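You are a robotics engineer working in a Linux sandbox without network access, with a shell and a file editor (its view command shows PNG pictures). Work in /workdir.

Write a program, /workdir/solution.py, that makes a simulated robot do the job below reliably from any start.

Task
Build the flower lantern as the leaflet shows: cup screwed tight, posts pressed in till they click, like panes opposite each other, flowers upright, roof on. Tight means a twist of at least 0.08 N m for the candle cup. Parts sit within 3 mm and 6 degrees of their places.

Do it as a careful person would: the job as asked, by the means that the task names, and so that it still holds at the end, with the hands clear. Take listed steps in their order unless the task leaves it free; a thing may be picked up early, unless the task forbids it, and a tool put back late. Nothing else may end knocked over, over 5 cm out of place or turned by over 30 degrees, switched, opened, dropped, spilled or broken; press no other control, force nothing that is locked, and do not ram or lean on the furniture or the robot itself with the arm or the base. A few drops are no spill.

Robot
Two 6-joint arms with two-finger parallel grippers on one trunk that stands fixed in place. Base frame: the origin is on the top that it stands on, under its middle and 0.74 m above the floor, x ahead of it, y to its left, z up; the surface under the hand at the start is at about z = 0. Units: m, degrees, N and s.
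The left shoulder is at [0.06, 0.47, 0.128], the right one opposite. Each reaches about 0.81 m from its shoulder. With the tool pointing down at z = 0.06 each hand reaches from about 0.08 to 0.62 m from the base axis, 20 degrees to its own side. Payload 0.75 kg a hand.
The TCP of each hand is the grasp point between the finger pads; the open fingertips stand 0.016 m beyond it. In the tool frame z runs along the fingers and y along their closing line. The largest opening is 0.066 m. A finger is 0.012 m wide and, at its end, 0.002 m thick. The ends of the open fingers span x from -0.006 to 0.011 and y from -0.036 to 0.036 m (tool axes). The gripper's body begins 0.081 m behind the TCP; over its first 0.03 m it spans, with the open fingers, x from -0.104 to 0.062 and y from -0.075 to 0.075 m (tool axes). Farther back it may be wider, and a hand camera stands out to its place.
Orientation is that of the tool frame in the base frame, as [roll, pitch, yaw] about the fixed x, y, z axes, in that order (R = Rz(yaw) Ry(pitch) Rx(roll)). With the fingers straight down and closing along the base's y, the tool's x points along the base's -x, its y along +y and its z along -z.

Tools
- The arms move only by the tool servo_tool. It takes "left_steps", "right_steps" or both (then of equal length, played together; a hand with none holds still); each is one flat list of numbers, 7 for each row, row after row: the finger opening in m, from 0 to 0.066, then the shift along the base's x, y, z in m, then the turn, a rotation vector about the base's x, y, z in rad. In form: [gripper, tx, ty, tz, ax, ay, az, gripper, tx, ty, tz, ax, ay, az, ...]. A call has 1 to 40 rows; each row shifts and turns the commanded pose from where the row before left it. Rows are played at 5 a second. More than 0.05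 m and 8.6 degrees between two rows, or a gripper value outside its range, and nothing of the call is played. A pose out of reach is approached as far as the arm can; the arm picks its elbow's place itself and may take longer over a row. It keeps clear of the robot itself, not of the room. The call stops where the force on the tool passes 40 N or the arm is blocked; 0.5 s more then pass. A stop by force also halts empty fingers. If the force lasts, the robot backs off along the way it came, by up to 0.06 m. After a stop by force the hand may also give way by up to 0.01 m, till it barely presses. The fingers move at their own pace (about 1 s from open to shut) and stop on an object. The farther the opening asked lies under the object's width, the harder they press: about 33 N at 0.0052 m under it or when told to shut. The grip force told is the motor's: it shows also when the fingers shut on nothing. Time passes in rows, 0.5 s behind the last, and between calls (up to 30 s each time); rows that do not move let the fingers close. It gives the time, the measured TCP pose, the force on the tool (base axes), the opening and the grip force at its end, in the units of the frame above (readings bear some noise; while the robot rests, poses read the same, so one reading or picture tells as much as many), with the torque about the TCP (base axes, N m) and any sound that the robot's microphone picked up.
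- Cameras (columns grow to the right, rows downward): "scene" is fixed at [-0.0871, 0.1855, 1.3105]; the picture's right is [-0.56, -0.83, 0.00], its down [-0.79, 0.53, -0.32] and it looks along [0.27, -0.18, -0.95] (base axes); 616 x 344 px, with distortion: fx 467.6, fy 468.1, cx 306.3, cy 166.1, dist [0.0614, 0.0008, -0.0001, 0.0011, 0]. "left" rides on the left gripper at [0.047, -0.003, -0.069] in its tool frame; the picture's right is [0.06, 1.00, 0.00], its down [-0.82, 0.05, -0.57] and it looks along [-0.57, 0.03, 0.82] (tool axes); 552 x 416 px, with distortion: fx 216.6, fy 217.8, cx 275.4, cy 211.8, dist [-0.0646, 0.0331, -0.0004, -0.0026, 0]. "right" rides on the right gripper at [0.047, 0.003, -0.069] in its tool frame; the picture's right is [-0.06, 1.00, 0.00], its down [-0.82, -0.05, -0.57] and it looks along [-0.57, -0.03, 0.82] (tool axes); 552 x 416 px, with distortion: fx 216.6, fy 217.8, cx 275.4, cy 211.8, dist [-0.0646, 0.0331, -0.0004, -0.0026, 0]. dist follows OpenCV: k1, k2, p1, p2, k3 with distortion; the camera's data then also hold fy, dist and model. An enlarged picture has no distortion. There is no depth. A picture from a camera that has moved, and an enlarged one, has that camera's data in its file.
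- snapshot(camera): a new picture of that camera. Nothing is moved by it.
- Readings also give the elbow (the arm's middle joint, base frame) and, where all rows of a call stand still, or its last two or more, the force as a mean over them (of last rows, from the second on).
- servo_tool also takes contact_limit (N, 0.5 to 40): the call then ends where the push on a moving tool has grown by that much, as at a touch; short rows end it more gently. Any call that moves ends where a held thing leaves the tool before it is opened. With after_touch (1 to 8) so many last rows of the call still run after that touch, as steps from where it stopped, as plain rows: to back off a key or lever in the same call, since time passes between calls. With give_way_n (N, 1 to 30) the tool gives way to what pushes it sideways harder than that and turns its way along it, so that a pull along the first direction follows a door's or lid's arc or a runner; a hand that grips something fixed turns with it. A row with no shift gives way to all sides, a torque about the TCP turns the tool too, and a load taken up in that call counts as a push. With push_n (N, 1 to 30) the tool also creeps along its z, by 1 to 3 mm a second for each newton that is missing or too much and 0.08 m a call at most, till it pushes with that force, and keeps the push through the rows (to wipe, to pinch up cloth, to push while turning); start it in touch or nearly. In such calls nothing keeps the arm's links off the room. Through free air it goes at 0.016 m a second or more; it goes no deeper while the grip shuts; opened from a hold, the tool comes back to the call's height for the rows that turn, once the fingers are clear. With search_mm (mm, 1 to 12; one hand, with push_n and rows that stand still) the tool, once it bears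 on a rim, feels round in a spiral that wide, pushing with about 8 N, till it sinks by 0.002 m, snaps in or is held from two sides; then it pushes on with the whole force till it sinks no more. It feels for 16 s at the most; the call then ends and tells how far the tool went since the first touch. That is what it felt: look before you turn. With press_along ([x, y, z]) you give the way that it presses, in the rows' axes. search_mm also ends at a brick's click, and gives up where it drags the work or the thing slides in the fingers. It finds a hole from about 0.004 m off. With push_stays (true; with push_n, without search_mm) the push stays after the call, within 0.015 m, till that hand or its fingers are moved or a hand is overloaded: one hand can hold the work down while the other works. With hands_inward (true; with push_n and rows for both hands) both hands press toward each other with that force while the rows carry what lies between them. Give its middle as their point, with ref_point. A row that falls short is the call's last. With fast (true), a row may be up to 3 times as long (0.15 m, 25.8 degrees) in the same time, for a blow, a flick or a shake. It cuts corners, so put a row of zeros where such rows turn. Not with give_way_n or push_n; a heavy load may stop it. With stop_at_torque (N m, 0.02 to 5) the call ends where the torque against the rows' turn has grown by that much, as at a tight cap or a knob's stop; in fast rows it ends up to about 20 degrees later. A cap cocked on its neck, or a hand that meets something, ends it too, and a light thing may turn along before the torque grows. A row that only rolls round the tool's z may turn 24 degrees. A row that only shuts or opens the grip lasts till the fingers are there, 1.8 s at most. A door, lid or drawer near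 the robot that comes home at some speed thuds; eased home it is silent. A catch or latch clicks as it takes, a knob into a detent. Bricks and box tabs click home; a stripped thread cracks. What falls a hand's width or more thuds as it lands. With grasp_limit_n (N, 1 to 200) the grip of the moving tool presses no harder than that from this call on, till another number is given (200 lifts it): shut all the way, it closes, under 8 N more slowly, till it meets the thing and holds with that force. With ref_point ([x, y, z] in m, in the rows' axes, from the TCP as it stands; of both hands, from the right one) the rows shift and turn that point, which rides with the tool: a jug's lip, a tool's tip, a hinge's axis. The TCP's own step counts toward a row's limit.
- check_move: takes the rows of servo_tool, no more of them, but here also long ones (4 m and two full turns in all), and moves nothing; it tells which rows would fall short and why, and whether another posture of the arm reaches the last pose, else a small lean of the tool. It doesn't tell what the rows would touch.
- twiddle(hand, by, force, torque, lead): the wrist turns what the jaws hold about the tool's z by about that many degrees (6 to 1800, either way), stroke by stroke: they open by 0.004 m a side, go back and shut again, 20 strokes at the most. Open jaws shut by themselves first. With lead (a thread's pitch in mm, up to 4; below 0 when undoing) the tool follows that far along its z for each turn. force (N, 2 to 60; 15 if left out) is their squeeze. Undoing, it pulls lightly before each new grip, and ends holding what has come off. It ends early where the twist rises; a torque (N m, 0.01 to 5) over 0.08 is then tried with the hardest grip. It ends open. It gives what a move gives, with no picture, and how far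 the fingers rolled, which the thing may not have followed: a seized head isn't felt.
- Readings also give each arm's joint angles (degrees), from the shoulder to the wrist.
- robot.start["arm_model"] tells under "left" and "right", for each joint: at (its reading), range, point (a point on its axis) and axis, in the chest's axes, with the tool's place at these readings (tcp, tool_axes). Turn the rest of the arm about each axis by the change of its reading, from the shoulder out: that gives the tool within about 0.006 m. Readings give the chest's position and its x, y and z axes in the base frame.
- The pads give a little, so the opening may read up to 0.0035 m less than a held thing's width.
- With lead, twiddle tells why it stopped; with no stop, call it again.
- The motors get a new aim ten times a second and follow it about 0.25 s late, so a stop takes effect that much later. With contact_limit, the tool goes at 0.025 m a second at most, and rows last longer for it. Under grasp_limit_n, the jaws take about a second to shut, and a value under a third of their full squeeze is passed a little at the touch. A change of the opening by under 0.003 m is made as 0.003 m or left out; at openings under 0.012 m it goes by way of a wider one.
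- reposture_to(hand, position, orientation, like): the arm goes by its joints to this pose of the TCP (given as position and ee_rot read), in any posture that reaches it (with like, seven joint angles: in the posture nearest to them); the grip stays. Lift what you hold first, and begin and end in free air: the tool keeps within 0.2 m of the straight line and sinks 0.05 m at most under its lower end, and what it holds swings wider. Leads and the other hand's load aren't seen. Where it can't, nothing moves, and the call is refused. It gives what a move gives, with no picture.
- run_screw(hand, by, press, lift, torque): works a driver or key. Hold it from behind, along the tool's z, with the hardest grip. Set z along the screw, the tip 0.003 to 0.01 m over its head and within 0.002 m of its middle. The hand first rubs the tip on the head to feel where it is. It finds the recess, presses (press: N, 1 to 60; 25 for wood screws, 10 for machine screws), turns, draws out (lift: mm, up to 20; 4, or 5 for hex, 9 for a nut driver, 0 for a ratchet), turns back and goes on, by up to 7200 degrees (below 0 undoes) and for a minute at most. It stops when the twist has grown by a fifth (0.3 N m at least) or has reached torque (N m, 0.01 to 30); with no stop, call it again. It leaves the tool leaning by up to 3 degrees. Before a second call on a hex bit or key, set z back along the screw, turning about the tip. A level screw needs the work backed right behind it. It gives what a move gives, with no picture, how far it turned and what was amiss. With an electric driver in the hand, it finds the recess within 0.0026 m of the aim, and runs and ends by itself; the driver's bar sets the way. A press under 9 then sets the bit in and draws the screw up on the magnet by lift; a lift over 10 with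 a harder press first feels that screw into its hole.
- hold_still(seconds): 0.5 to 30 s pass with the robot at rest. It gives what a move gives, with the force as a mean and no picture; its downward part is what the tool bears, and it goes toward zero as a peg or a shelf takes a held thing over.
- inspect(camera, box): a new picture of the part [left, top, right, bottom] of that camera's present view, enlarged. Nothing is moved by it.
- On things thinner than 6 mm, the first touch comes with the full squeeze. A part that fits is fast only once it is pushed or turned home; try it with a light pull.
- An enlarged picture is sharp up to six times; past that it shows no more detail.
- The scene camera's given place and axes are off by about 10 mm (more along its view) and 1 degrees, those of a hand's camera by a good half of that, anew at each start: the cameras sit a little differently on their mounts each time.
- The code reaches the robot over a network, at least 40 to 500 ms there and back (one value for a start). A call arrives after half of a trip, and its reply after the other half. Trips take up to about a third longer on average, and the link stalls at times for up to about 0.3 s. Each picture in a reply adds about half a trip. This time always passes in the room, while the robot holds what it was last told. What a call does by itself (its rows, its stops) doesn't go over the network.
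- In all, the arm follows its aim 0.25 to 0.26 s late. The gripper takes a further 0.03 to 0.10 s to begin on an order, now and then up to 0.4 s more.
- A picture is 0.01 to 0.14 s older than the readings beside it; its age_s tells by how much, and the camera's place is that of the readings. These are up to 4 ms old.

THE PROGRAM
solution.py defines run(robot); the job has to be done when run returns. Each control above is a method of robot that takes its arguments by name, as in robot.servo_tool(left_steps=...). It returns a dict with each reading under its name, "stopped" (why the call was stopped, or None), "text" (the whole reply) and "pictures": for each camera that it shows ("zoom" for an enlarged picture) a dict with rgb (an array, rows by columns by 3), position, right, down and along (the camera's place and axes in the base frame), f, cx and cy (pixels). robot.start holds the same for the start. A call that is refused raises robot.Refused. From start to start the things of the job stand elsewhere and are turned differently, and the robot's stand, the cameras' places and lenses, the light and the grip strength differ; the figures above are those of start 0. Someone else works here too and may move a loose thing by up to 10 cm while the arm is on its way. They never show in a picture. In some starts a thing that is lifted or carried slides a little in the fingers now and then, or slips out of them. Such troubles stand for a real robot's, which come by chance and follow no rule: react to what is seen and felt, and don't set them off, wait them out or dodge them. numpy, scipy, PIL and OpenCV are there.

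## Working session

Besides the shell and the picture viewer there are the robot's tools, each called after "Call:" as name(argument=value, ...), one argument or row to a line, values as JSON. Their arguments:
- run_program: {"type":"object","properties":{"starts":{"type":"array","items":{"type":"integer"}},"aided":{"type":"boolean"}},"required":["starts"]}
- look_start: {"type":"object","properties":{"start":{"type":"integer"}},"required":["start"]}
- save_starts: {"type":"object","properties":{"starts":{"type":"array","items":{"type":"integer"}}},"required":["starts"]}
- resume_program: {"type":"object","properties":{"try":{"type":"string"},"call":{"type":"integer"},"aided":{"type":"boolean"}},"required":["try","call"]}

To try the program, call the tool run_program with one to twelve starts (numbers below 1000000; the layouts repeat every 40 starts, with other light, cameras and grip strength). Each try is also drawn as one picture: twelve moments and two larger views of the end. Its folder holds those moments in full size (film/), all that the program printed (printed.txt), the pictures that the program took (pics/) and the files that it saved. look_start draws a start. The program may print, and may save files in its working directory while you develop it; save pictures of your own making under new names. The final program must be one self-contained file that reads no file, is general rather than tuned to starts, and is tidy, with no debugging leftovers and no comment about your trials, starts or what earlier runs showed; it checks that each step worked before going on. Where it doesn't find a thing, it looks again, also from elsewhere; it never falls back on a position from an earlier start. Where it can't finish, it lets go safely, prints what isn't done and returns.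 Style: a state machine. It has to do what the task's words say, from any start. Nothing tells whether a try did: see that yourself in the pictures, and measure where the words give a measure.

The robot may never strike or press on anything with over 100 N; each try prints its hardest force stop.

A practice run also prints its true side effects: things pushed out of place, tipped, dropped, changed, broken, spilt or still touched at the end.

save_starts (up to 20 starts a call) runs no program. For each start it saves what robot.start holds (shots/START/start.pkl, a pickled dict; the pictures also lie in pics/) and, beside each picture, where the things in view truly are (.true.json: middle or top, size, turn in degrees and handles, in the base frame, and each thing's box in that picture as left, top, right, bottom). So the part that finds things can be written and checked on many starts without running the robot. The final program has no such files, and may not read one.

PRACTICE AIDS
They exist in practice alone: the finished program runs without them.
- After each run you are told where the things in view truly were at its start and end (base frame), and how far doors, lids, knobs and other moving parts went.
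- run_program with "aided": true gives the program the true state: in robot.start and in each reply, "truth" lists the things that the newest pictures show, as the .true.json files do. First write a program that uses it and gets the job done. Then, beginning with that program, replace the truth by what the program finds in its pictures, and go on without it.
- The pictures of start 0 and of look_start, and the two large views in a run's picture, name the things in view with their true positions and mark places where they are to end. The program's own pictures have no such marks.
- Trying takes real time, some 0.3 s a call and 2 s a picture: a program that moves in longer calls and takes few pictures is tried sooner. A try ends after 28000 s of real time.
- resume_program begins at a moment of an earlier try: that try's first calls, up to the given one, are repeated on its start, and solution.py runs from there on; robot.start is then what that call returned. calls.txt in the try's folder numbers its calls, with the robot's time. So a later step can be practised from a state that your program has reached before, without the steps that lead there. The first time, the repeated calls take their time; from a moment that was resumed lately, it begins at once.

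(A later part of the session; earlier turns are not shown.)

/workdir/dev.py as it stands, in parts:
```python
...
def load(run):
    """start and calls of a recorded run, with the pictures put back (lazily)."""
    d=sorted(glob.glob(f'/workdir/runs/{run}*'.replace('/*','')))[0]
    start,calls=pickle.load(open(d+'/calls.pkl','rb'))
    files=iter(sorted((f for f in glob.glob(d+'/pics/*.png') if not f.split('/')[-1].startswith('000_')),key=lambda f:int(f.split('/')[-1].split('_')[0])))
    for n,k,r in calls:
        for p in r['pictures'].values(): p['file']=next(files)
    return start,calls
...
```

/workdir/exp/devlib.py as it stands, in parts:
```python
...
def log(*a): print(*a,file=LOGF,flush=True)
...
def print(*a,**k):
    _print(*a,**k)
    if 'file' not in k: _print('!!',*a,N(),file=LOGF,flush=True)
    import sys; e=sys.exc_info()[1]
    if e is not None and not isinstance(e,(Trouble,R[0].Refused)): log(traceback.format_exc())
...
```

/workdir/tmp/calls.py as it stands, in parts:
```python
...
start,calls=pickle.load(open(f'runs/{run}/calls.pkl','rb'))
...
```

```bash
cd /workdir; sed -n 1,90p runs/026_start61/log.txt | cut -c1-260
```

```text
> survey #2 t 1.6
survey [347.2, 116.9, 0.0, 0.0, 0.0, 0.0] [7, 7] lhhl
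   found roof #61 [422.09 314.24  10.61] tilt 1 sup 0.94/301 score 1.40
   found candle #61 [216.89 192.6   11.39] tilt 1 sup 0.89/155 score 1.35
   found cup #61 [199.65 464.75   4.34] tilt 26 sup 0.82/78 score 1.22
   calib #66 l 0.9/0.4 345/375 pl 0.00 [-0.4, -0.2, 0.1]
   calib #70 l 0.8/0.2 589/724 pl 0.00 [-0.4, -0.2, 0.1]
   found cup #70 [203.21 465.22   6.66] tilt 27 sup 0.78/724 score 1.18
== fetch #70 cup left rest cost 4.7 tilt 31 short 0
   calib #75 l 1.1/0.1 356/396 pl 0.00 [-0.4, -0.2, 0.1]
   measure cup #75 [2.5, 0.0, -0.6, -0.3, -4.6, 0.0] sup 0.63 n 399
    #80 servo_tool STOP stopped in row 1 (left hand): the force on the tool passed its limit at 50 N (the readings are from after the stop); the commanded pose is now the measured one []
!! Setback in "fetch": stopped in row 1 (left hand): the force on the tool passed its limit at 50 N (the readings are from after the stop); the commanded pose is now the measured one #80
> recover #80 t 190.2
== fetch #85 cup left rest cost 4.2 tilt 27 short 0
   calib #91 l 0.4/0.0 369/414 pl 0.00 [-0.4, -0.2, 0.1]
   measure cup #91 [-0.3, 0.5, -0.1, 0.8, 0.7, 0.0] sup 0.62 n 382
   picked #97 gap 45.4 grip 33.0
> carry #99 t 235.0
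   calib #109 l 0.4/0.1 144/159 r 0.8/0.2 281/290 pl 0.89 [-0.2, -0.6, -0.0]
   measure cup #109 [-3.7, -0.2, 1.9, 1.2, 8.6, -0.0] sup 0.67 n 544
   measure cup #109 [-3.8, -0.1, 1.9, 1.7, 8.8, 3.2] sup 0.67 n 546
   measure cup #109 [-3.8, -0.1, 1.9, 1.9, 8.9, 3.9] sup 0.66 n 544
   hover #110 True -1.4,-0.2,13.3|2 (1)
   calib #116 l 0.3/0.1 125/127 r 0.2/0.0 132/145 pl 1.00 [-0.1, -0.7, 0.1]
   measure cup #116 [-0.1, 0.5, 0.3, 0.5, 0.1, 0.0] sup 0.66 n 456
   measure cup #116 [-0.1, 0.5, 0.2, 0.5, 0.1, 0.2] sup 0.66 n 456
   measure cup #116 [-0.1, 0.5, 0.2, 0.5, 0.1, 0.2] sup 0.66 n 456
> set_down #116 t 264.3
   sink #122 False 0.3,-0.1,10.0|2 -0.2,0.2,6.8|3 -0.2,-0.2,3.9|2 -0.3,-0.6,1.0|3 -0.3,-0.5,-0.1|11 -0.6,-0.5,-0.3|18 (6)
== fetch #125 cup left direct cost 0.9 tilt 0 short 0
   calib #131 l 0.2/0.1 115/124 pl 0.93 [-0.0, -0.6, -0.0]
   measure cup #131 [0.4, -1.3, 0.2, -1.4, 1.0, -0.0] sup 0.68 n 448
   picked #136 gap 44.4 grip 32.6
> carry #138 t 300.9
   calib #147 l 0.2/0.1 263/344 r 0.6/0.1 603/660 pl 0.83 [0.0, -0.2, 0.1]
   measure cup #147 [1.0, 0.7, -3.6, 4.1, -4.2, 0.0] sup 0.81 n 680
   hover #152 True -1.2,2.1,15.7|-4 0.9,-0.3,20.3|-4 (5)
   calib #158 l 0.2/0.0 275/364 r 0.3/0.1 648/695 pl 0.85 [0.2, -0.1, 0.0]
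   measure cup #158 [0.0, 0.3, 0.1, 0.3, 0.4, -0.0] sup 0.77 n 678
> insert #158 t 326.6
   hover #160 True 1.9,-2.2,24.1|-1 0.3,-0.4,23.7|-2 (2)
   sink #171 True -0.0,-0.0,23.7|-2 -0.4,0.1,23.7|-0 -0.6,0.4,23.6|0 0.9,-0.3,24.0|2 0.5,0.4,21.2|1 0.5,-0.1,18.6|2 -0.1,-0.9,15.9|1 -0.4,-0.9,13.7|2 -0.4,0.8,9.9|1 0.0,0.8,6.6|2 0.2,0.1,4.2|4 (11)
> screw #171 t 337.6
   sink #173 False 0.3,0.0,4.1|14 0.4,0.0,4.0|16 (2)
   calib #182 l 0.2/0.1 252/330 r 0.4/0.1 596/636 pl 0.87 [0.2, -0.1, 0.0]
   measure cup #182 [-0.5, 0.1, -0.6, -0.7, -0.4, 0.0] sup 0.62 n 563
   stroke #190 False z 3.4 push 2.6 twist 0.01 gap 44.9
   calib #199 l 0.4/0.1 389/442 r 0.2/0.1 599/662 pl 0.91 [1.2, -1.4, -0.1]
   measure cup #199 [0.3, 0.4, -0.1, 1.1, 0.4, -0.0] sup 0.58 n 527
   stroke #207 False z 2.3 push 5.7 twist 0.06 gap 44.4
   calib #217 l 0.4/0.1 361/406 r 0.3/0.1 593/660 pl 0.91 [1.4, -1.5, -0.2]
   measure cup #217 [0.1, -0.4, 0.6, 0.8, 0.3, 0.0] sup 0.62 n 516
   stroke #231 False z 1.6 push 0.8 twist 0.08 gap 44.2
   calib #241 l 0.3/0.1 371/411 r 0.4/0.1 616/679 pl 0.92 [2.2, -2.5, -0.6]
   measure cup #241 [0.6, -0.9, 0.1, -0.4, -1.4, -0.0] sup 0.59 n 522
    #247 servo_tool STOP stopped in row 34 (left hand): the torque grew by the amount asked; the commanded pose is now the measured one []
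   stroke #247 True z 0.5 push 0.3 twist 0.0 gap 44.2
   twist 0.26
> check #251 t 557.2
   calib #260 l 0.5/0.1 257/328 r 0.5/0.1 781/839 pl 0.89 [2.5, -2.8, -0.7]
   measure cup #260 [-0.7, 0.9, 0.3, -0.4, -0.9, 0.0] sup 0.70 n 796
   measure cup #260 [-0.7, 0.9, 0.6, -0.4, -0.9, 0.0] sup 0.70 n 796
   measure cup #260 [-0.0, -0.0, 0.0, -0.0, 0.0, 0.0] sup 0.70 n 796
RESULT cup #260 [0.4, -0.1, 0.6, -0.2, -0.7, -1.6]
!! The cup is in place. #260
   calib #266 l 0.6/0.2 215/225 pl 0.95 [2.5, -2.9, -0.7]
   calib #270 l 0.8/0.0 395/434 pl 0.97 [2.6, -3.1, -0.7]
   found candle #270 [216.25 191.53  10.24] tilt 1 sup 0.80/566 score 1.26
   wick 0.69
   wick 0.00
== fetch #270 candle left direct cost 0.0 tilt 0 short 0
   calib #276 l 0.3/0.1 129/149 pl 0.82 [2.4, -3.3, -0.7]
   measure candle #276 [0.9, 0.7, 1.0, 0.3, -0.1, 0.0] sup 0.80 n 398
   picked #281 gap 36.2 grip 33.3
> carry #283 t 622.8
   calib #291 l 0.7/0.1 400/504 r 1.7/0.1 684/830 pl 0.81 [2.5, -2.7, -0.7]
   measure candle #291 [0.1, 0.8, 0.2, 0.2, -0.1, -0.0] sup 0.65 n 507
   measure candle #291 [0.1, 0.8, 0.2, 0.2, -0.1, -0.0] sup 0.65 n 506
   measure candle #291 [0.2, 0.8, 0.2, 0.2, -0.1, -0.0] sup 0.65 n 506
   hover #293 True 1.4,-2.9,30.9|2 0.9,-1.2,25.7|2 (2)
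   calib #299 l 0.7/0.1 389/513 r 0.6/0.0 525/644 pl 0.79 [2.5, -2.6, -0.7]
   measure candle #299 [-0.3, 0.1, -0.5, 0.3, 0.2, 0.0] sup 0.65 n 526
   measure candle #299 [-0.3, 0.1, -0.5, 0.3, 0.2, 0.0] sup 0.65 n 526
   measure candle #299 [-0.3, 0.1, -0.5, 0.3, 0.2, 0.0] sup 0.65 n 526
> insert #299 t 645.3
   hover #299 True  (0)
   sink #305 True -0.1,0.5,18.8|2 0.3,0.1,17.1|2 -0.1,1.3,11.8|1 0.5,-0.3,11.1|2 0.3,0.0,8.5|2 -0.4,0.9,2.9|-0 (6)
> lower #305 t 650.9
   sink #309 False -0.3,-0.3,1.4|1 0.3,-1.2,0.3|2 0.3,-1.2,0.2|13 0.3,-1.2,0.3|12 (4)
```

```bash
cd /workdir; cat src/h_plan.py
```

```text
# ---------------------------------------------------------------- planning

DOWN = pose(np.diag([-1.0, 1.0, -1.0]))
APPROACH = 45 * MM         # the straight way along the fingers to a grasp, and back from it
HOVER = 12 * MM            # height of a carried part over its first touch
LIFT = 30 * MM
PAD = mm(2.5, 0, 7)        # where the fingers bear, in the tool's frame


@functools.lru_cache(maxsize=None)
def grasps(kind, step):
    """Poses of the tool in a part's frame, about step degrees apart, the most upright first.

    Each comes with its tilt from the part's axis, and with a cost if its hold is shallow or far down.
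    """
    def up_to(most):
        return range(-(most // step) * step, most + 1, step)

    round_turns, square_turns, flat_turns = range(0, 360, step), range(0, 360, 90), (90, 270)
    heights, sides, turns, tilts, rolls, pads = {
        CUP: ({16: 0}, [0], round_turns, up_to(45), up_to(20), [PAD * EZ, PAD * EZ + mm(0, 0, 5.5)]),
        CANDLE: ({35: 0}, [0], round_turns, up_to(90), [0], [PAD]),
        POST: ({102: 0, 110: 0.3, 65: 3}, [0], square_turns, range(-90, 91, 10), [0], [PAD, PAD + mm(0, 0, 4.5)]),
        PANE: ({90: 0, 101: 0.6}, [-18, 0, 18], flat_turns, range(-70, 71, 10), [0], [PAD]),
        ROOF: ({49.9: 0}, [0], flat_turns, range(-70, 71, 10), up_to(30), [PAD])}[kind]
    found = []
    for z, y, about, tilt, roll, (tips, pad) in itertools.product(heights, sides, turns, tilts, rolls, enumerate(pads)):
        G = shift(*mm(0, y, z)) @ turn(EZ, about) @ turn(EX, roll) @ turn(EY, tilt) @ DOWN @ shift(*-pad)
        found.append((G, np.hypot(tilt, 1.5 * roll), heights[z] + tips))
    return sorted(found, key=lambda grasp: grasp[1])


class Transfer:
    """One arm's way to bring a part to a pose.  It lets go short above the goal, where the part slides the rest."""

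    def __init__(self, cost, arm, part, grasp, goal, entry, short):
        self.cost, self.arm, self.part, self.grasp, self.goal = cost, arm, part, grasp, goal
        self.entry, self.short, self.seat = entry, short, None

    def postures(self):
        T = self.goal @ self.grasp
        poses = [raised(T, h) for h in np.linspace(self.short, self.entry + HOVER + LIFT, 4)]
        poses.append(backed(poses[0], APPROACH))
        return [q for q in map(self.arm.joints, poses) if q is not None]


class Planner:
    """Chooses hands, grasps, places to look from and ways between them."""

    LEAST_SLACK = 8
    LEAST_ROOM = 2.5 * MM

    def __init__(self, scene):
        self.scene = scene

    def home(self, arm):
        side = np.sign(arm.kin.shoulder[1])
        return arm.joints(shift(0.24, side * 0.37, 0.31) @ turn(EZ, -side * 45) @ DOWN)

    def strain(self, arm, poses, gap, obstacles):
        """A cost for tool poses that grows near the joints' ends and near obstacles; infinite if one is barred."""
        postures = [arm.joints(T) for T in poses]
        slack = min(arm.kin.slack(q) for q in postures)
        if slack < self.LEAST_SLACK or np.abs(np.diff(postures, axis=0)).max(initial=0) > 45 * DEG:
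            return np.inf
        room = min(min(obstacles.clearance(arm.balls(q, gap)), arm.leeway(q)) for q in postures)
        if room < self.LEAST_ROOM:
            return np.inf
        return (max(0, 26 - slack) / 12) ** 2 + (max(0, 14 * MM - room) / (8 * MM)) ** 2

    def fits_round(self, kind, G):
        return Obstacles([Body(kind.shape, inv(G))]).clearance(hand_balls(round(kind.opening / MM))) > self.LEAST_ROOM

    def pick_cost(self, arm, kind, T, obstacles):
        if T[2, 2] > 0.2:
            return np.inf
        poses = [backed(T, APPROACH), backed(T, APPROACH / 2), T, raised(T, LIFT)]
        return self.strain(arm, poses, kind.opening, obstacles) + (angle(T[:3, 2], -EZ) / 70) ** 2

    def place_cost(self, arm, kind, T, entry, obstacles):
        """The cost of setting a part down, and how far above its goal the fingers have to let go."""
        if T[2, 2] > 0.2 or arm.kin.slack(arm.joints(raised(T, entry + HOVER))) < self.LEAST_SLACK:
            return np.inf, 0
        options = []
        for short in mm(0, 8, 16, 24, 32, 40, 48) if kind is PANE and entry > LIFT else [0]:
            end = raised(T, short)
            cost = self.strain(arm, [raised(T, h) for h in np.linspace(entry + HOVER, short, 4)], kind.width, obstacles)
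            if cost < np.inf:
                cost += self.strain(arm, [backed(end, APPROACH * k) for k in (0, 0.5, 1)], kind.opening, obstacles)
            options.append((cost / 2 + (short / (25 * MM)) ** 2, short))
        return min(options)

    def picks(self, part, start, most_tilt=90, step=15):
        """The ways to take a part at a pose, as cost, arm and grasp, with a cost that no later one falls below."""
        kind, obstacles = part.kind, self.scene.obstacles([part], near=[start[:3, 3]])
        for (G, tilt, cost), arm in itertools.product(grasps(kind, step), self.scene.arms):
            if tilt <= most_tilt and (kind is ROOF or abs((start @ G)[2, 1]) < 0.3):
                least = (tilt / 35) ** 2
                cost += least + self.pick_cost(arm, kind, start @ G, obstacles)
                if cost < np.inf and self.fits_round(kind, G):
                    yield cost, arm, G, least

    def transfer(self, part, start, goal, entry, picks):
        """The best way to bring a part from one pose to another by one of some picks, or None."""
        kind, obstacles, best = part.kind, self.scene.obstacles([part]), None
        goals, known = kind.copies(goal), {}
        if kind.is_started(start, goal):
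            goals = [nearest(goals, start)]
        for cost, arm, G, least in picks:
            if best and least >= best.cost:
                break
            for E in goals if not best or cost < best.cost else ():
                key = arm.hand, (np.round(E @ G, 4) + 0.0).tobytes()
                if key not in known:
                    known[key] = self.place_cost(arm, kind, E @ G, entry, obstacles)
                total, short = known[key]
                if total < np.inf:
                    total += cost + 0.08 * np.abs(arm.joints(E @ G) - arm.joints(start @ G))[5]
                    if not best or total < best.cost:
                        best = Transfer(total, arm, part, G, E, entry, short)
        return best

    def rests(self, part):
        """Free places on the board where a part can be put down on its way, standing or lying."""
        kind, board = part.kind, self.scene.board.T
        others = Obstacles([body for body in self.scene.bodies() if body is not part])
        poses = [] if kind is POST else [turn(EZ, about) for about in range(0, kind.symmetry, 30)]
        if kind in (CANDLE, POST) and part.T[2, 2] < 0.5:
            lying = shift(-kind.height / 2, 0, kind.width / 2) @ turn(EY, 90)
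            poses += [turn(EZ, about) @ lying for about in range(0, 360, 90)]
        for x, y, T in itertools.product(mm(-105, -70, 0, 70, 105), mm(-90, -45, 0, 55, 105, 150, 200), poses):
            T = shift(x, y, BOARD_TOP) @ T
            footprint = kind.outline(T)[:, :2]
            probes = [(*(point + side), BOARD_TOP + height, 0) for point in footprint
                      for side in mm((10, 0), (0, 10), (-10, 0), (0, -10)) for height in mm(4, 15, 40, 70)]
            on_board = (np.abs(footprint) < BOARD_HALF - 5 * MM).all()
            if on_board and others.clearance(carry(board, np.array(probes))) > 3 * MM:
                yield board @ T

    def plan(self, parts, goal):
        """The next transfer toward a goal for the handiest of some like parts: straight there, or to a rest."""
        part, kind = parts[0], parts[0].kind

        def to_goal(part, start):
            return self.transfer(part, start, goal, kind.entry, self.picks(part, start, 0 if kind is CUP else 90))

        best = min(filter(None, (to_goal(like, like.T) for like in parts)), key=lambda way: way.cost, default=None)
        if kind is PANE or best and (kind is POST or best.cost < 5 or kind.is_started(best.part.T, goal)):
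            return best, True
        onward = [(way.cost + 2.5, rest) for rest in self.rests(part) for way in [to_goal(part, rest)] if way]
        picks = list(self.picks(part, part.T)) or list(self.picks(part, part.T, step=5))
        least, is_direct = best.cost if best else np.inf, True
        for cost, rest in sorted(onward, key=lambda option: option[0]):
            way = cost < least and self.transfer(part, part.T, rest, 0, picks)
            if way and 0.5 * way.cost + cost < least:
                best, least, is_direct = way, 0.5 * way.cost + cost, False
        return best, is_direct

    def way_back(self, way):
        """The transfer that puts a held part down again: into its store, or at a free place."""
        arm, part = way.arm, way.part
        grasp, obstacles = inv(arm.grip), self.scene.obstacles([part])
        entry, places = (0, self.rests(part)) if part.store is None else (16 * MM, [part.store])
        options = [(self.place_cost(arm, part.kind, T @ grasp, entry, obstacles)[0], T)
                   for place in places for T in part.kind.copies(place)]
        cost, goal = min(options, key=lambda option: option[0], default=(np.inf, None))
        return way if cost == np.inf else Transfer(cost, arm, part, grasp, goal, entry, 0)

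    def route(self, arm, goal, near=()):
        """Postures that lead the arm, with what it holds, clear of everything to a goal posture."""
        obstacles = self.scene.obstacles([arm.held], [self.scene.other(arm).body()], near)
        gap = arm.gap if arm.held else max(arm.gap, arm.opening)

        def room(q):
            balls = arm.balls(q, gap)
            if arm.held:
                balls = np.vstack([balls, carry(arm.tool_at(q) @ arm.grip, arm.held.kind.balls)])
            return np.array([obstacles.clearance(balls), arm.leeway(q), (arm.kin.slack(q) - 2) * 5 * MM])

        def length(a, b):
            return norm((b - a) * arm.LEVERS)

        def free(a, b):
            shares = np.linspace(0, 1, int(length(a, b) / (9 * MM)) + 2)
            for share in np.random.default_rng(0).permutation(shares):
                q = a + (b - a) * share
                needed = np.minimum(*(least - 1 * MM + flare * length(q, end) for end, least in ends))
                if (room(q) < np.minimum(margin, needed)).any():
                    return False
            return True

        def exits(end):
            tries = [arm.joints(raised(arm.tool_at(end), height)) for height in mm(30, 60, 100, 150)]
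            tries += [end + random.normal((0, -0.5, 0.2, 0, 0.1, 0), (0.35, 0.4, 0.6, 0.3, 0.6, 0.3)) * size
                      for size in np.geomspace(0.12, 1.2, 90)]
            first = [[end]] + [[q] for q in tries if q is not None and free(end, q)][:25]
            onward = [[q, q + random.normal((0, -0.4, 0, 0, 0, 0), 0.35)] for q, in first[1:] for _ in range(2)]
            return first + [path for path in onward if free(*path)][:15]

        ends, random = [(q, room(q)) for q in (arm.q, goal)], np.random.default_rng(1)
        for margin, flare in ((30 * MM, 0.2), (20 * MM, 0.1), (14 * MM, 0.04)):
            if free(arm.q, goal):
                return [goal]
            paths = [(out, back[::-1]) for out, back in itertools.product(exits(arm.q), exits(goal))]
            for out, back in sorted(paths, key=lambda path: sum(map(length, [arm.q, *path[0], *path[1]],
                                                                    [*path[0], *path[1], goal]))):
                if free(out[-1], back[0]):
                    return [*out, *back, goal]
        return None

    def aim_camera(self, arm, target, direction, distance, roll=0):
        """The tool's pose that has a point in the clear half of its camera's picture, seen along a direction."""
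        sight = turn(EZ, heading(direction)) @ turn(EY, 90 - angle(direction, -EZ))
        camera = sight @ turn(EX, roll) @ pose(np.column_stack([EY, EZ, EX])) @ turn(EX, -17)
        return pose(camera[:3, :3], target - unit(direction) * distance) @ inv(arm.mount)

    def lookout(self, arm, points, busy=None, across=None):
        """A posture from which an arm's camera sees some points well, clear of the other arm's postures busy.

        Sight lines across the horizontal direction given are preferred.
        """
        other = self.scene.other(arm).body(busy)
        hiders, obstacles = self.scene.bodies() + [other], self.scene.obstacles(extra=[other])
        options = []
        for about, dip, distance, roll in itertools.product(range(0, 360, 20), (22, 35, 50, 65), mm(200, 270, 340),
                                                            (-35, 0, 35)):
            direction = (turn(EZ, about) @ turn(EY, dip))[:3, 0]
            T = self.aim_camera(arm, points.mean(0), direction, distance, roll)
            q = arm.joints(T)
            if arm.kin.slack(q) > 12:
                cost = distance * 6 + abs(roll) / 100 + abs(dip - 35) / 40 + norm((q - arm.q) * arm.LEVERS)
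                options.append((cost + (0 if across is None else 4 * (direction @ across) ** 2), q, T @ arm.mount))
        best, least = None, np.inf
        for cost, q, eye in sorted(options, key=lambda option: option[0]):
            if cost < least and min(obstacles.clearance(arm.balls(q, OPEN)), arm.leeway(q)) > 35 * MM:
                hidden = [h.shape.hides(apply(inv(h.T), eye[:3, 3]), apply(inv(h.T), points), -2 * MM) for h in hiders]
                cost += 5 * np.any(hidden, axis=0).mean()
                if cost < least:
                    best, least = q, cost
        return best
```

```bash
cd /workdir; cat src/j_hands.py
```

```text
# ---------------------------------------------------------------- handling

FIRM_TWIST = 0.2    # N m as the wrist reads it: the twist asked for, the joint's friction and a margin


class Handler:
    """Picks parts up, carries them and sets them down, watched by both cameras."""

    def __init__(self, scene, planner):
        self.scene, self.planner = scene, planner

    def travel(self, arm, q, near=()):
        if q is None:
            raise Trouble(f'the {arm.hand} arm does not reach there')
        route = self.planner.route(arm, q, near)
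        other = self.scene.other(arm)
        if route is None and not other.held:
            aside = self.planner.route(other, self.planner.home(other))
            if aside:
                other.follow(aside)
                route = self.planner.route(arm, q, near)
        if route is None:
            raise Trouble(f'the {arm.hand} arm finds no free way')
        arm.follow(route)

    def park(self, arm):
        home = self.planner.home(arm)
        if np.abs(home - arm.q).max() > 3 * DEG:
            self.travel(arm, home)
        if arm.astray:
            arm.take_command()

    def watch(self, arm, points, busy=None, across=None):
        """Brings an empty hand to where it sees some points, or out of the way if there is no such place."""
        q = self.planner.lookout(arm, points, busy, across)
        arm.opening = OPEN
        self.travel(arm, self.planner.home(arm) if q is None else q)

    def locate(self, part, views):
        """Corrects the pose of a part that is not in a hand."""
        seen = self.scene.measure(part, views, part.cov)
        if seen.support < 0.5:
            part.lost = True
            raise Trouble(f'the {part.name} is not where it was')
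        part.T = seen.T

    def locate_released(self, way, views):
        """Finds a part that has been let go at its goal, or above it to slide the rest."""
        part, goal = way.part, self.goal(way)
        above = part.T[2, 3] - goal[2, 3]
        fits = [self.scene.measure(part, views, part.cov, T) for T in (part.T, raised(part.T, -above))]
        seen = max(fits, key=lambda fit: fit.support)
        part.T = seen.T
        if part.kind is PANE and above < way.short + 4 * MM:
            # The grooves hide a pane's sides, so only its face and its top can be held against the goal.
            grooved = self.scene.measure(part, views, spread(0.3 * MM, 0.2), goal, lenient=True)
            if grooved.support > max(seen.support - 0.15, 0.6):
                part.T = goal
                return
        self.locate(part, views)

    def pick(self, way):
        """Takes hold of a part, after a last look at it."""
        arm, part, kind = way.arm, way.part, way.part.kind
        arm.opening = kind.opening
        self.travel(arm, arm.joints(backed(part.T @ way.grasp, APPROACH)), [part.T[:3, 3]])
        self.locate(part, self.scene.look([arm], kind.outline(part.T), doubted=part))
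        self.scene.insist()
        T = part.T @ way.grasp
        for share in (0.7, 0.45, 0.2):
            arm.line(backed(T, share * APPROACH))
            arm.settle(backed(T, share * APPROACH), sideways=2.5 * MM, upright=4 * MM, tries=4)
        arm.line(T, pace=8 * MM)
        arm.settle(T, [mm(0, 0, 10), mm(0, 0, -30)], sideways=1.3 * MM)
        arm.set_fingers(0.0)
        if not kind.fits(arm.gap):
            part.lost = True
            raise Trouble(f'the fingers missed the {part.name}')
        grip = inv(arm.tool) @ part.T
        if kind is CUP:    # the pads square it
            grip = shift(*PAD) @ align(grip[:3, 2], grip[:3, 2] * (1, 0, 1)) @ shift(*-PAD) @ grip
        grip[1, 3] -= apply(grip, apply(way.grasp, PAD))[1]
        arm.held, arm.grip, arm.heard, part.stored = part, grip, '', False

    def sense_grip(self, arm, views):
        """Measures how an arm holds its part.  Between the pads a part can mainly slide and swivel."""
        part, best = arm.held, None
        for slid in (1, 2.5, 6):
            rolling = {ROOF: 4, CUP: slid}.get(part.kind, 1)
            doubt = spread(mm(2 * slid, 0.7, 2 * slid), np.array([rolling, 2.5 * slid, 1]))
            seen = self.scene.measure(part, views, spread_about(inv(arm.grip) @ shift(*PAD), doubt), tries=4000)
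            best = seen if best is None or seen.support > best.support + 0.03 else best
            if best.support > (0.85 if part.kind in (POST, PANE) else 0.72):
                break
        if best.support < 0.45:
            raise Trouble(f'the {part.name} is not seen in the hand')
        arm.grip = inv(arm.tool) @ best.T

    def bearing(self, arm):
        """The points of the held part that meet the lantern first, in the tool's frame."""
        points = {PANE: mm((0, -43, 0), (0, 43, 0)), ROOF: mm((48, 48, 0), (-48, -48, 0))}
        return apply(arm.grip, points.get(arm.held.kind, np.zeros((1, 3))))

    def goal(self, way):
        """The goal of a transfer; one on the lantern goes with the lantern."""
        return way.goal if way.seat is None else self.scene.lantern.T @ way.seat

    def height(self, way):
        """How far the held part's foot is above that of its goal."""
        return (way.arm.tool @ way.arm.grip)[2, 3] - self.goal(way)[2, 3]

    def course(self, way, height):
        """The tool's pose that has the held part at a height over its goal.

        A pane leans at first, so that one corner enters its groove early, and then moves over to that side
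        to let the other corner in.
        """
        T = raised(self.goal(way), height)
        if way.part.kind is PANE and way.seat is not None:
            side = np.sign((way.arm.kin.shoulder - T[:3, 3]) @ T[:3, 1])
            aside = np.interp(height, mm(100, 112, 131), mm(0, 0.7, -0.4))
            T = T @ shift(y=side * aside) @ turn(EX, -side * np.interp(height, mm(100, 112), (0, 3.5)))
        return T @ inv(way.arm.grip)

    def lead_to(self, way, height, pace=12 * MM):
        way.arm.line(self.course(way, height), pace)

    def sense(self, way):
        """Looks with both cameras at the held part and at its goal."""
        arm, kind = way.arm, way.part.kind
        entry = raised(self.goal(way), max(way.entry - 12 * MM, 0))
        focus = np.vstack([kind.outline(arm.tool @ arm.grip), kind.outline(entry)])
        views = self.scene.look([arm, self.scene.other(arm)], focus)
        self.scene.insist()
        self.sense_grip(arm, views)

    def hover(self, way, height, sideways, upright):
        return way.arm.settle(self.course(way, height), self.bearing(way.arm), sideways, upright)

    def watch_goal(self, way, height, turned_view=0):
        """Brings the other hand to where it sees the part at a height over its goal, from the side."""
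        over = raised(self.goal(way), height)
        across = unit((turn(EZ, turned_view) @ over @ way.grasp)[:3, 0] * (1, 1, 0))
        self.watch(self.scene.other(way.arm), way.part.kind.outline(over), way.postures() + [way.arm.q], across)

    def carry_over(self, way, turned_view):
        """Brings the held part to just over its first touch, and measures how it lies in the hand.

        The first look is from higher up, as the part may have slid down in the fingers on the way.
        """
        arm, height = way.arm, way.entry + HOVER
        self.watch_goal(way, height, turned_view)
        stops = [arm.joints(self.course(way, height + extra)) for extra in mm(20, 10, 0)]
        self.travel(arm, next((q for q in stops if arm.kin.slack(q) > 4), stops[-1]))
        self.sense(way)
        for _ in range(3):
            self.hover(way, height, 2 * MM, 4 * MM)
            before = arm.grip
            self.sense(way)
            distance, turned = apart(before, arm.grip)
            if distance < 3 * MM and turned < 3:
                break

    def sink(self, way, floor, pace=3 * MM, light=7.0, firm=15.0):
        """Lowers the held part to a height, in steps that keep it in line.  Tells whether it got there."""
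        heights = []
        for _ in range(60):
            heights.append(self.height(way))
            stalled = len(heights) > 2 and heights[-3] - heights[-1] < 1 * MM
            if heights[-1] <= floor or way.arm.push > (light if stalled else firm):
                break
            self.lead_to(way, heights[-1] - min(pace, max(heights[-1] - floor, 3 * MM)))
        return heights[-1] <= floor

    def enter(self, way):
        """Starts the held part into its place; where it stays on the rim, lifts it, looks and tries again."""
        guided = way.entry / 3 if way.seat is None else way.part.kind.guided
        for _ in range(5):
            self.hover(way, way.entry + HOVER, 1.2 * MM, 4 * MM)
            if self.sink(way, guided):
                return
            way.arm.relax()
            way.arm.rise(way.entry + HOVER - self.height(way))
            self.scene.jolt()
            self.sense(way)
        raise Trouble(f'the {way.part.name} does not go into its place')

    def press(self, way):
        """Presses a post till it clicks, or till it slides in the fingers."""
        arm = way.arm
        for _ in range(30):
            if 'snap' in arm.heard or arm.push > 35 or self.height(way) < -12 * MM:
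                break
            self.lead_to(way, self.height(way) - 3 * MM)

    def screw_stroke(self, way):
        """Takes the cup anew and turns it clockwise as far as the wrist goes.  Tells whether it met resistance."""
        arm, cup, lantern = way.arm, way.part, self.scene.lantern
        self.let_go(arm)
        arm.roll(-160 - arm.q[5] / DEG * arm.kin.sense, pace=8, still=1)
        self.scene.jolt()
        self.locate(cup, self.scene.look([arm, self.scene.other(arm)], CUP.outline(cup.T), doubted=cup))
        self.scene.insist()
        if not CUP.is_started(cup.T, self.goal(way)):
            raise Trouble('the cup is not on its stud')
        height = np.clip(cup.T[2, 3], PLINTH_TOP, PLINTH_TOP + 4 * MM)
        middle = apply(lantern.T, EZ * (height + 24 * MM))
        arm.settle(pose(frame(-EZ, arm.tool[:3, 1]), middle), sideways=0.7 * MM, upright=2.5 * MM)
        arm.set_fingers(0.0)
        arm.held, arm.grip = cup, inv(arm.tool) @ cup.T
        self.bear_down(arm, 5)
        for _ in range(4):
            if arm.roll(79, pace=2, stop_at_torque=0.1)['stopped'] or arm.twist > 0.2:
                return True
        return False

    def tighten(self, arm):
        """Turns the cup on by degrees till the wrist feels a twist well over the one asked.  Gives that twist."""
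        self.bear_down(arm, 9)
        for _ in range(10):
            if arm.twist >= FIRM_TWIST:
                break
            arm.roll(0.8, pace=2)
        return arm.twist

    def let_go(self, arm):
        part = arm.held
        arm.relax()
        part.T, part.cov = arm.tool @ arm.grip, spread(2 * MM, 2)
        arm.set_fingers(part.kind.opening)
        arm.held = None

    def back_off(self, arm):
        arm.line(backed(arm.tool, APPROACH + 5 * MM), pace=8 * MM)

    def lift_clear(self, way):
        """Raises the held part over all that it may be between."""
        arm = way.arm
        foot = way.part.kind.outline(arm.tool @ arm.grip)[:, 2].min()
        clear = self.goal(way)[2, 3] + way.entry + HOVER + 10 * MM
        arm.rise(max(clear - foot, 5 * MM))

    def bear_down(self, arm, force, steps=8):
        """Lowers the tool in small steps till it pushes with a force."""
        for _ in range(steps):
            if arm.push > force:
                break
            arm.line(raised(arm.tool, -3 * MM))

    def withdraw(self, arm, way):
        """Opens an empty hand, and draws it back if it is close to something."""
        arm.relax()
        arm.set_fingers(max(arm.opening, way.part.kind.opening if way and way.arm is arm else 0))
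        loose = [part for part in self.scene.parts if part.T is not None and part.seat is None]
        if Obstacles([self.scene.lantern, *loose]).clearance(arm.balls(arm.q, arm.gap)) < 15 * MM:
            self.back_off(arm)
```

```bash
cd /workdir; cat src/k_job.py; cat src/f_arm.py
```

```text
# ---------------------------------------------------------------- the job

# The leaflet's steps in their order: the part, and its seat on the plinth.
STEPS = [('cup', shift(z=PLINTH_TOP)),
         ('candle', shift(z=PLINTH_TOP + 12.7 * MM)),
         *(('post', shift(x * PITCH, y * PITCH, 19 * MM)) for x, y in CORNERS),
         *(('lavender pane', shift(x * PITCH, 0, PLINTH_TOP)) for x in (1, -1)),
         *(('heather pane', shift(0, y * PITCH, PLINTH_TOP) @ turn(EZ, 90)) for y in (1, -1)),
         ('roof', shift(z=145.8 * MM))]


class Job:
    """The state machine.  Each state is a method that gives the next one, or None at the end."""

    MOST_SETBACKS = 9    # within one step

    def __init__(self, robot):
        self.scene = Scene(robot)
        self.planner = Planner(self.scene)
        self.finder, self.hands = Finder(self.scene, self.planner), Handler(self.scene, self.planner)
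        self.steps = list(STEPS)
        self.surveyed, self.setbacks = False, 0
        self.way, self.carries, self.twist = None, 0, 0.0

    def run(self):
        state = self.survey
        while state:
            try:
                state = state()
            except Exception as trouble:    # refused calls and unforeseen faults are setbacks too
                print(f'Setback in "{state.__name__}": {trouble}')
                self.setbacks += 1
                state = self.recover if self.setbacks <= self.MOST_SETBACKS else self.give_up
        print('Not done: ' + ', '.join(name for name, _ in self.steps) if self.steps else 'The lantern is built.')

    # -- looking

    def survey(self):
        views = self.finder.survey(self.setbacks)
        self.surveyed = True
        for part in self.scene.missing():
            self.finder.find(part, views)
        return self.choose

    def search(self):
        """Looks for what is lost from one lookout after the other, beginning near its last place."""
        scene, views = self.scene, []
        last = next((body.T[:3, 3] for body in scene.missing() if body.T is not None), scene.board.T[:3, 3])
        lookouts = [(arm, target, q) for arm in scene.arms if not arm.held
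                    for target, q in self.finder.lookouts(arm, self.setbacks + 1) if arm.kin.slack(q) > 4]
        for arm, _, q in sorted(lookouts, key=lambda look: norm(look[1] - last) + norm(look[0].kin.shoulder - last)):
            self.hands.park(scene.other(arm))
            arm.opening = OPEN
            self.hands.travel(arm, q)
            views += scene.look([arm])
            for body in scene.missing() if len(views) > 2 else ():
                self.finder.find(body, views)
            if not scene.missing():
                return self.choose
        scene.insist()

    def examine(self, part):
        """Looks at a loose part from near by, along it and across it."""
        arm = min(self.scene.arms, key=lambda arm: norm(arm.kin.shoulder - part.T[:3, 3]))
        self.hands.park(self.scene.other(arm))
        along, views = heading(part.T[:3, 2]) + 25 * self.setbacks, []
        points = part.kind.outline(part.T)
        for about in (along, along + 90):
            self.hands.watch(arm, points, across=turn(EZ, about)[:3, 0])
            views += self.scene.look([arm], points + 0.6 * (points - points.mean(0)), doubted=part)
        self.finder.examine(part, views)

    # -- one step

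    def choose(self):
        """Plans the next transfer."""
        if not self.steps:
            return self.finish
        if self.scene.missing():
            return self.search
        if self.way and self.way.arm.held:
            return self.carry
        name, seat = self.steps[0]
        goal = self.scene.lantern.T @ seat
        parts = [part for part in self.scene.parts if part.name == name and part.seat is None]
        parts = [part for part in parts if part.kind.is_started(part.T, goal)] or parts
        loose, stored = ([part for part in parts if part.stored == stored] for stored in (False, True))
        for part in loose:
            if not part.examined:
                self.examine(part)
        for group in filter(None, (loose, stored)):
            self.way, direct = self.planner.plan(group, goal)
            if self.way:
                self.way.seat = inv(self.scene.lantern.T) @ self.way.goal if direct else None
                return self.fetch
        for part in loose:
            part.examined = False
        raise Trouble(f'no hand can take the {name}')

    def fetch(self):
        way = self.way
        self.hands.park(self.scene.other(way.arm))
        if way.arm.astray:
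            self.hands.park(way.arm)
        self.hands.pick(way)
        self.carries = 0
        if way.part.kind.is_started(way.part.T, way.goal):
            self.hands.watch_goal(way, 0)
            return self.fasten
        way.arm.rise(LIFT)
        return self.carry

    def carry(self):
        self.carries += 1
        self.hands.carry_over(self.way, turned_view=(0, 30, -30)[(self.carries - 1) % 3])
        return self.set_down if self.way.seat is None else self.insert

    def set_down(self):
        """Puts the part down on the way, to take it anew."""
        way = self.way
        if way.entry:
            self.hands.enter(way)
        self.hands.sink(way, -6 * MM)
        self.hands.let_go(way.arm)
        self.hands.back_off(way.arm)
        return self.choose

    def insert(self):
        self.hands.enter(self.way)
        return self.fasten

    def fasten(self):
        return {CUP: self.screw, POST: self.press}.get(self.way.part.kind, self.lower)

    def screw(self):
        way = self.way
        self.hands.sink(way, 2 * MM)
        self.twist = 0.0
        for _ in range(8):
            if self.hands.screw_stroke(way):
                self.twist = self.hands.tighten(way.arm)
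                if self.twist >= FIRM_TWIST:
                    break
        return self.check

    def press(self):
        self.hands.press(self.way)
        return self.check

    def lower(self):
        way = self.way
        self.hands.sink(way, way.short or -3 * MM, pace=8 * MM if way.part.kind is PANE else 3 * MM)
        return self.check

    def check(self):
        """Lets go, and sees whether the part sits as it should."""
        way, scene = self.way, self.scene
        arm, part, kind = way.arm, way.part, way.part.kind
        self.hands.let_go(arm)
        self.hands.back_off(arm)
        scene.jolt()
        views = scene.look([arm, scene.other(arm)], kind.outline(self.hands.goal(way)), doubted=part)
        self.hands.locate_released(way, views)
        scene.insist()
        goal = self.hands.goal(way)
        if norm(part.T[:3, 3] - goal[:3, 3]) > 2.2 * MM or angle(part.T[:3, 2], EZ) > 4:
            raise Trouble(f'the {part.name} is not home')
        if kind is CUP and self.twist < FIRM_TWIST:
            raise Trouble('the cup is not tight')
        if kind is POST and 'snap' not in arm.heard:
            raise Trouble('the post has not clicked')
        if kind is CANDLE and self.finder.wick_evidence(part.T, views) < -0.05:
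            part.examined = False
            raise Trouble('the wick is not up')
        scene.set_seat(part, way.seat)
        print(f'The {part.name} is in place.')
        self.steps.pop(0)
        self.way, self.setbacks = None, 0
        return self.choose

    def finish(self):
        for arm in self.scene.arms:
            self.hands.park(arm)

    # -- setbacks

    def recover(self):
        """Brings the hand that was at work into free air, with its part if it still has it."""
        if not self.surveyed:
            return self.survey
        way = self.way
        if way and way.arm.held:
            arm, part = way.arm, way.part
            arm.relax()
            arm.set_fingers(0.0)
            if not part.kind.fits(arm.gap):
                arm.held, part.lost = None, True
            elif way.seat is not None and part.kind.is_started(arm.tool @ arm.grip, self.hands.goal(way)):
                return self.check
            else:
                self.hands.lift_clear(way)
                if self.carries >= 3:
                    self.way, self.carries = self.planner.way_back(way), 0
                return self.choose
        for arm in self.scene.arms:
            self.hands.withdraw(arm, way)
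        return self.choose

    def give_up(self):
        """Sets down what is held and leaves the hands clear, as far as that can be done."""
        def set_down():
            self.hands.lift_clear(self.way)
            self.way = self.planner.way_back(self.way)
            self.hands.carry_over(self.way, 0)

        def let_go():
            self.hands.bear_down(self.way.arm, 11, steps=120)
            self.hands.let_go(self.way.arm)

        actions = [set_down, let_go] if self.way and self.way.arm.held else []
        for arm in self.scene.arms if self.surveyed else ():
            actions += [functools.partial(self.hands.withdraw, arm, self.way), functools.partial(self.hands.park, arm)]
        for action in actions:
            try:
                action()
            except Exception as trouble:
                print(f'While giving up: {trouble}')


def run(robot):
    Job(robot).run()


# ---------------------------------------------------------------- arms

OPEN = 66 * MM


class Trouble(Exception):
    """A step did not work out."""


def camera_pose(picture):
    u, _, v = np.linalg.svd(np.column_stack([picture['right'], picture['down'], picture['along']]))
    return pose(u @ v, picture['position'])


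class Arm:
    """An arm with its camera.  Poses given to it are true ones: it learns how far its readings are off.

    The errors are those of the shoulder's pose, of the six joints' zeros and of the camera's mount.
    """

    PRIOR = np.r_[mm(12, 12, 6), np.array([0.4, 0.4, 3, 1, 0.7, 0.5, 3, 1.5, 3]) * DEG,
                  mm(0.5, 0.5, 0.5), np.ones(3) * 0.15 * DEG]
    JITTER = spread(0.25 * MM, 0.05)
    LEVERS = np.array([0.55, 0.55, 0.45, 0.2, 0.25, 0.15])
    GUARDED = mm((0, 34, -66, 61), (0, -34, -66, 61), (0, 33, 1, 33), (0, -33, 1, 33))

    def __init__(self, robot, hand):
        self.robot, self.hand = robot, hand
        self.kin = Kinematics(robot.start, hand)
        self.forget()
        self.opening = OPEN
        self.held = self.grip = None
        self.sag, self.heard, self.barred, self.astray = np.zeros(6), '', [], True
        self.note(robot.start)
        self.told_mount = inv(self.read) @ camera_pose(robot.start['pictures'][hand])
        self.seen_mount, self.aim = self.told_mount, self.read
        self.take_command()

    def forget(self):
        self.errors, self.cov, self.base = np.zeros(18), np.diag(self.PRIOR ** 2), np.eye(4)
        self.sightings = []

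    def note(self, reply):
        self.readings = reply
        turned = Rotation.from_euler('xyz', reply[self.hand + '_ee_rot'], degrees=True)
        self.q = np.radians(reply[self.hand + '_joint angles'])[Kinematics.JOINTS]
        self.gap, self.push = reply[self.hand + '_finger_gap'], reply[self.hand + '_ft_force'][2]
        self.twist = reply[self.hand + '_torque'][2]
        self.heard += str(reply.get('heard', ''))
        self.read = pose(turned.as_matrix(), reply[self.hand + '_position'])
        finer = self.kin.inverse(self.read)
        if finer is not None and np.abs(finer - self.q).max() < 3 * DEG:
            self.q = finer

    def call(self, control, **arguments):
        reply = getattr(self.robot, control)(**arguments)
        self.note(reply)
        return reply

    # -- where the arm truly is

    @property
    def mount(self):
        return self.seen_mount @ nudge(self.errors[12:])

    @property
    def tool(self):
        return self.tool_at(self.q)

    def tool_at(self, q):
        return self.base @ self.kin.forward(q + self.errors[6:12])

    def joints(self, T):
        """The readings at which the tool truly has this pose, or None."""
        q = self.kin.inverse(inv(self.base) @ T)
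        return None if q is None else q - self.errors[6:12]

    def eye_at(self, q):
        """The camera's pose, and how it changes (in its own axes) with each of the errors."""
        T, points, axes = self.kin.chain(q + self.errors[6:12])
        eye = self.base @ T @ self.mount
        points = np.vstack([[self.kin.shoulder] * 3, points])
        axes = np.vstack([np.eye(3), axes]) @ self.base[:3, :3].T
        slopes = np.zeros((6, 18))
        slopes[:3, :3] = eye[:3, :3].T
        slopes[:3, 3:12] = (np.cross(axes, eye[:3, 3] - apply(self.base, points)) @ eye[:3, :3]).T
        slopes[3:, 3:12] = (axes @ eye[:3, :3]).T
        slopes[:, 12:] = np.eye(6)
        return eye, slopes

    def eye(self, q):
        T, slopes = self.eye_at(q)
        eye = Body(None, T, slopes @ self.cov @ slopes.T + self.JITTER)
        eye.arm, eye.q = self, q
        return eye

    def learn(self):
        """Fits the errors to the sightings: joint readings, the camera's pose as seen, and its covariance."""
        for _ in range(3):
            stiffness = np.diag(self.PRIOR ** -2)
            pull = -stiffness @ self.errors
            for q, seen, cov in self.sightings:
                eye, slopes = self.eye_at(q)
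                miss = as_six(inv(eye) @ seen)
                weight = np.linalg.inv(cov + self.JITTER + 0.1 * slopes @ self.cov @ slopes.T)
                trust = 1 / (1 + miss @ weight @ miss / 20)
                weight = np.linalg.inv(cov + self.JITTER) * trust
                stiffness += slopes.T @ weight @ slopes
                pull += slopes.T @ weight @ miss
            self.cov = np.linalg.inv(stiffness)
            self.errors = self.errors + self.cov @ pull
            self.base = shift(*self.kin.shoulder) @ nudge(self.errors[:6]) @ shift(*-self.kin.shoulder)

    def balls(self, q, gap):
        """The gripper, the forearm and the top of the upper arm as balls."""
        T, points, _ = self.kin.chain(q + self.errors[6:12])
        links = np.vstack([np.linspace(points[3], points[2], 7)[1:], np.linspace(points[2], points[1], 7)[1:3]])
        return carry(self.base, np.vstack([carry(T, hand_balls(round(gap / MM))),
                                           np.column_stack([links, np.full(len(links), 42 * MM)])]))

    def leeway(self, q):
        """How far a posture is from those at which the robot holds the hand back from the arm's own foot."""
        balls = carry(self.kin.forward(q), self.GUARDED)
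        beyond = np.c_[np.linalg.norm(balls[:, :2] - self.kin.shoulder[:2], axis=1), balls[:, 2]] - mm(98, 76)
        guarded = np.linalg.norm(np.maximum(beyond, 0), axis=1) - balls[:, 3]
        return min([*guarded, *(norm((q - barred) * self.LEVERS) - 20 * MM for barred in self.barred)])

    def body(self, postures=None):
        """The arm as an obstacle, as it stands or in the given postures."""
        shape = Shape()
        shape.balls = np.vstack([self.balls(q, self.gap) for q in postures or [self.q]])
        return Body(shape, np.eye(4))

    # -- pictures

    def picture(self, box=None):
        if box is None:
            self.call('hold_still', seconds=0.5)
            reply = self.robot.snapshot(camera=self.hand)
        else:
            reply = self.robot.inspect(camera=self.hand, box=[int(round(side)) for side in box])
        return next(iter(reply['pictures'].values()))

    def view(self, picture, eye, gap):
        view = View(picture, eye)
        for side in (-1, 1):
            for points in finger_points(side, gap):
                view.block(apply(inv(self.mount), points), 3 * view.focal[0] / 216)
        return view

    # -- moves

    def take_command(self):
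        """Commands the pose that the arm has, in free air, so that the commanded pose is known from here on."""
        position, orientation, like = (self.readings[f'{self.hand}_{name}']
                                       for name in ('position', 'ee_rot', 'joint angles'))
        aim, self.astray = self.read, False
        try:
            self.call('reposture_to', hand=self.hand, position=position, orientation=orientation, like=like)
        except self.robot.Refused:
            return
        self.aim = aim

    @property
    def lag(self):
        """How far each joint's command is ahead of its reading."""
        aimed = self.kin.inverse(self.aim)
        return self.sag if aimed is None else (aimed - self.q + np.pi) % (2 * np.pi) - np.pi

    def play(self, aims, still=0, **options):
        """Leads the commanded pose through the given poses."""
        aims = [*aims] + [[self.aim, *aims][-1]] * still
        for first in range(0, len(aims), 40):
            chunk = aims[first:first + 40]
            steps = [float(value) for A, B in zip([self.aim, *chunk], chunk)
                     for value in (self.opening, *(B[:3, 3] - A[:3, 3]), *rotvec(B @ inv(A)))]
            reply = self.call('servo_tool', **{self.hand + '_steps': steps}, **options)
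            if reply['stopped']:
                self.aim, self.astray = self.read, True
                break
            if 'out of reach' in reply['text']:
                self.aim, self.astray = self.kin.forward(self.q + self.sag), True
                if "robot's body" in reply['text']:
                    self.barred.append(self.q)
                raise Trouble(f'the {self.hand} arm is held back')
            self.aim = chunk[-1]
        return reply

    def move(self, aims, still=0):
        stopped = self.play(aims, still)['stopped']
        if stopped:
            raise Trouble(stopped)

    def step(self, change, pace=12 * MM, still=0):
        """Changes the joints' commands; the commanded pose goes straight, by about pace in each row."""
        goal = self.kin.forward(self.q + self.lag + change)
        distance, turned = apart(self.aim, goal)
        n = int(max(distance / pace, turned / 5)) + 1
        self.move([blend(self.aim, goal, k / n) for k in range(1, n + 1)], still)

    def line(self, T, pace=12 * MM, still=0):
        """Moves the tool straight to a pose."""
        q = self.joints(T)
        if q is None:
            raise Trouble('a pose is out of reach')
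        self.step(q - self.q, pace, still)

    def rise(self, height):
        """Raises the tool by a height at least: straight, or by the shoulder alone at the end of its reach."""
        goal = raised(self.tool, height + 3 * MM)
        for _ in range(5):
            missing = goal[2, 3] - self.tool[2, 3]
            if missing < 3 * MM:
                break
            if self.kin.slack(self.joints(goal)) > 2:
                self.line(goal, pace=8 * MM)
            else:
                self.step(-np.eye(6)[1] * missing / norm(goal[:2, 3] - self.kin.shoulder[:2]), pace=8 * MM)

    def roll(self, degrees, pace, **options):
        """Turns the tool about its own z, by about pace degrees in each row."""
        n = int(abs(degrees) / pace) + 1
        return self.play([self.aim @ turn(EZ, degrees * k / n) for k in range(1, n + 1)], **options)

    def follow(self, postures):
        """Moves the joints through the given postures."""
        aims, postures = [], [self.q + self.lag] + [q + self.sag for q in postures]
        for a, b in zip(postures, postures[1:]):
            n = int(max(np.abs(b - a) @ self.LEVERS / (40 * MM), np.abs(b - a).sum() / (8 * DEG))) + 1
            aims += [self.kin.forward(a + (b - a) * k / n) for k in range(1, n + 1)]
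        self.move(aims, still=1)
        self.sag += 0.3 * (np.clip(self.lag, -2 * DEG, 2 * DEG) - self.sag)

    def miss(self, T, points):
        """How far the worst of some points (in the tool's frame) is off sideways, and their mean height error."""
        off = apply(self.tool, points) - apply(T, points)
        return np.linalg.norm(off[:, :2], axis=1).max(), off[:, 2].mean()

    def settle(self, T, points=((0, 0, 0),), sideways=1 * MM, upright=2 * MM, tries=12):
        """Repeats the move to a pose till the soft joints have come near enough."""
        for _ in range(tries):
            across, height = self.miss(T, points)
            if across < sideways and abs(height) < upright:
                return True
            self.line(raised(T, height) if abs(height) < upright else T)
        return False

    def relax(self):
        """Takes back the part of the command that only strains against something."""
        self.step(self.sag - self.lag)

    def set_fingers(self, opening):
        self.opening = opening
        self.play([], still=2)
```

```bash
cd /workdir; cat tmp/calls.py; cat > tmp/hi.py <<'EOF'
import sys,glob,pickle,re
import numpy as np
for pre in sys.argv[1:]:
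  for d in sorted(glob.glob(f'/workdir/runs/{pre}_start*')):
    try: s,c=pickle.load(open(d+'/calls.pkl','rb'))
    except Exception as e: print(d,e); continue
    marks=[]
    for l in open(d+'/log.txt'):
        m=re.match(r'(> \w+|== fetch) #(\d+)(.*)',l)
        if m: marks.append((int(m.group(2)),m.group(1)+(m.group(3)[:22] if 'fetch' in m.group(1) else '')))
    out=[]
    for n,(name,args,r) in enumerate(c,1):
        if name!='servo_tool' or not isinstance(r,dict) or 'left_ft_force' not in r: continue
        h='left' if 'left_steps' in args else 'right'
        F=np.array(r[h+'_ft_force'])
        st=[m for k,m in marks if k<n][-1]
        if F[2]>14 and not st.startswith(('> press','> screw','> lower','> check','> set_down')): out.append((n,st,round(F[2])))
    print(d[-11:],out)
EOF
OMP_NUM_THREADS=1 python tmp/hi.py 026 023
```

```text
import sys,pickle,numpy as np
np.set_printoptions(precision=1,suppress=True,linewidth=200)
run,a,b=sys.argv[1],int(sys.argv[2]),int(sys.argv[3])
start,calls=pickle.load(open(f'runs/{run}/calls.pkl','rb'))
for i in range(a,b+1):
    n,k,r=calls[i-1]
    s='%d %s '%(i,n)
    for h in('left','right'):
        if h+'_steps' in k and h+'_position' in r:
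            st=np.array(k[h+'_steps']).reshape(-1,7)
            s+='%s rows %d g%.0f d%s pos %s rot %s F %s gap %.1f'%(h[0],len(st),st[-1,0]*1e3,st[:,1:4].sum(0)*1e3,np.array(r[h+'_position'])*1e3,np.array(r[h+'_ee_rot']),np.array(r[h+'_ft_force']),r[h+'_finger_gap']*1e3)
    print(s,r.get('stopped') or '',r.get('heard',''),r.get('refused',''))
026_start41 []
026_start44 []
026_start46 []
026_start48 [(446, '> insert', 15), (533, '> insert', 15)]
026_start54 [(684, '> insert', 15)]
026_start61 [(79, '== fetch cup left rest cost 4.', 32), (407, '> insert', 15)]
026_start69 [(351, '> insert', 15)]
026_start70 []
026_start71 []
026_start74 []
026_start75 []
026_start76 []
023_start13 []
023_start15 [(550, '> insert', 16)]
023_start18 [(793, '> insert', 15)]
023_start19 []
023_start20 []
023_start21 []
023_start23 []
023_start24 [(611, '> insert', 16), (641, '> insert', 16)]
023_start26 []
023_start27 []
/023_start5 []
/023_start7 []
```

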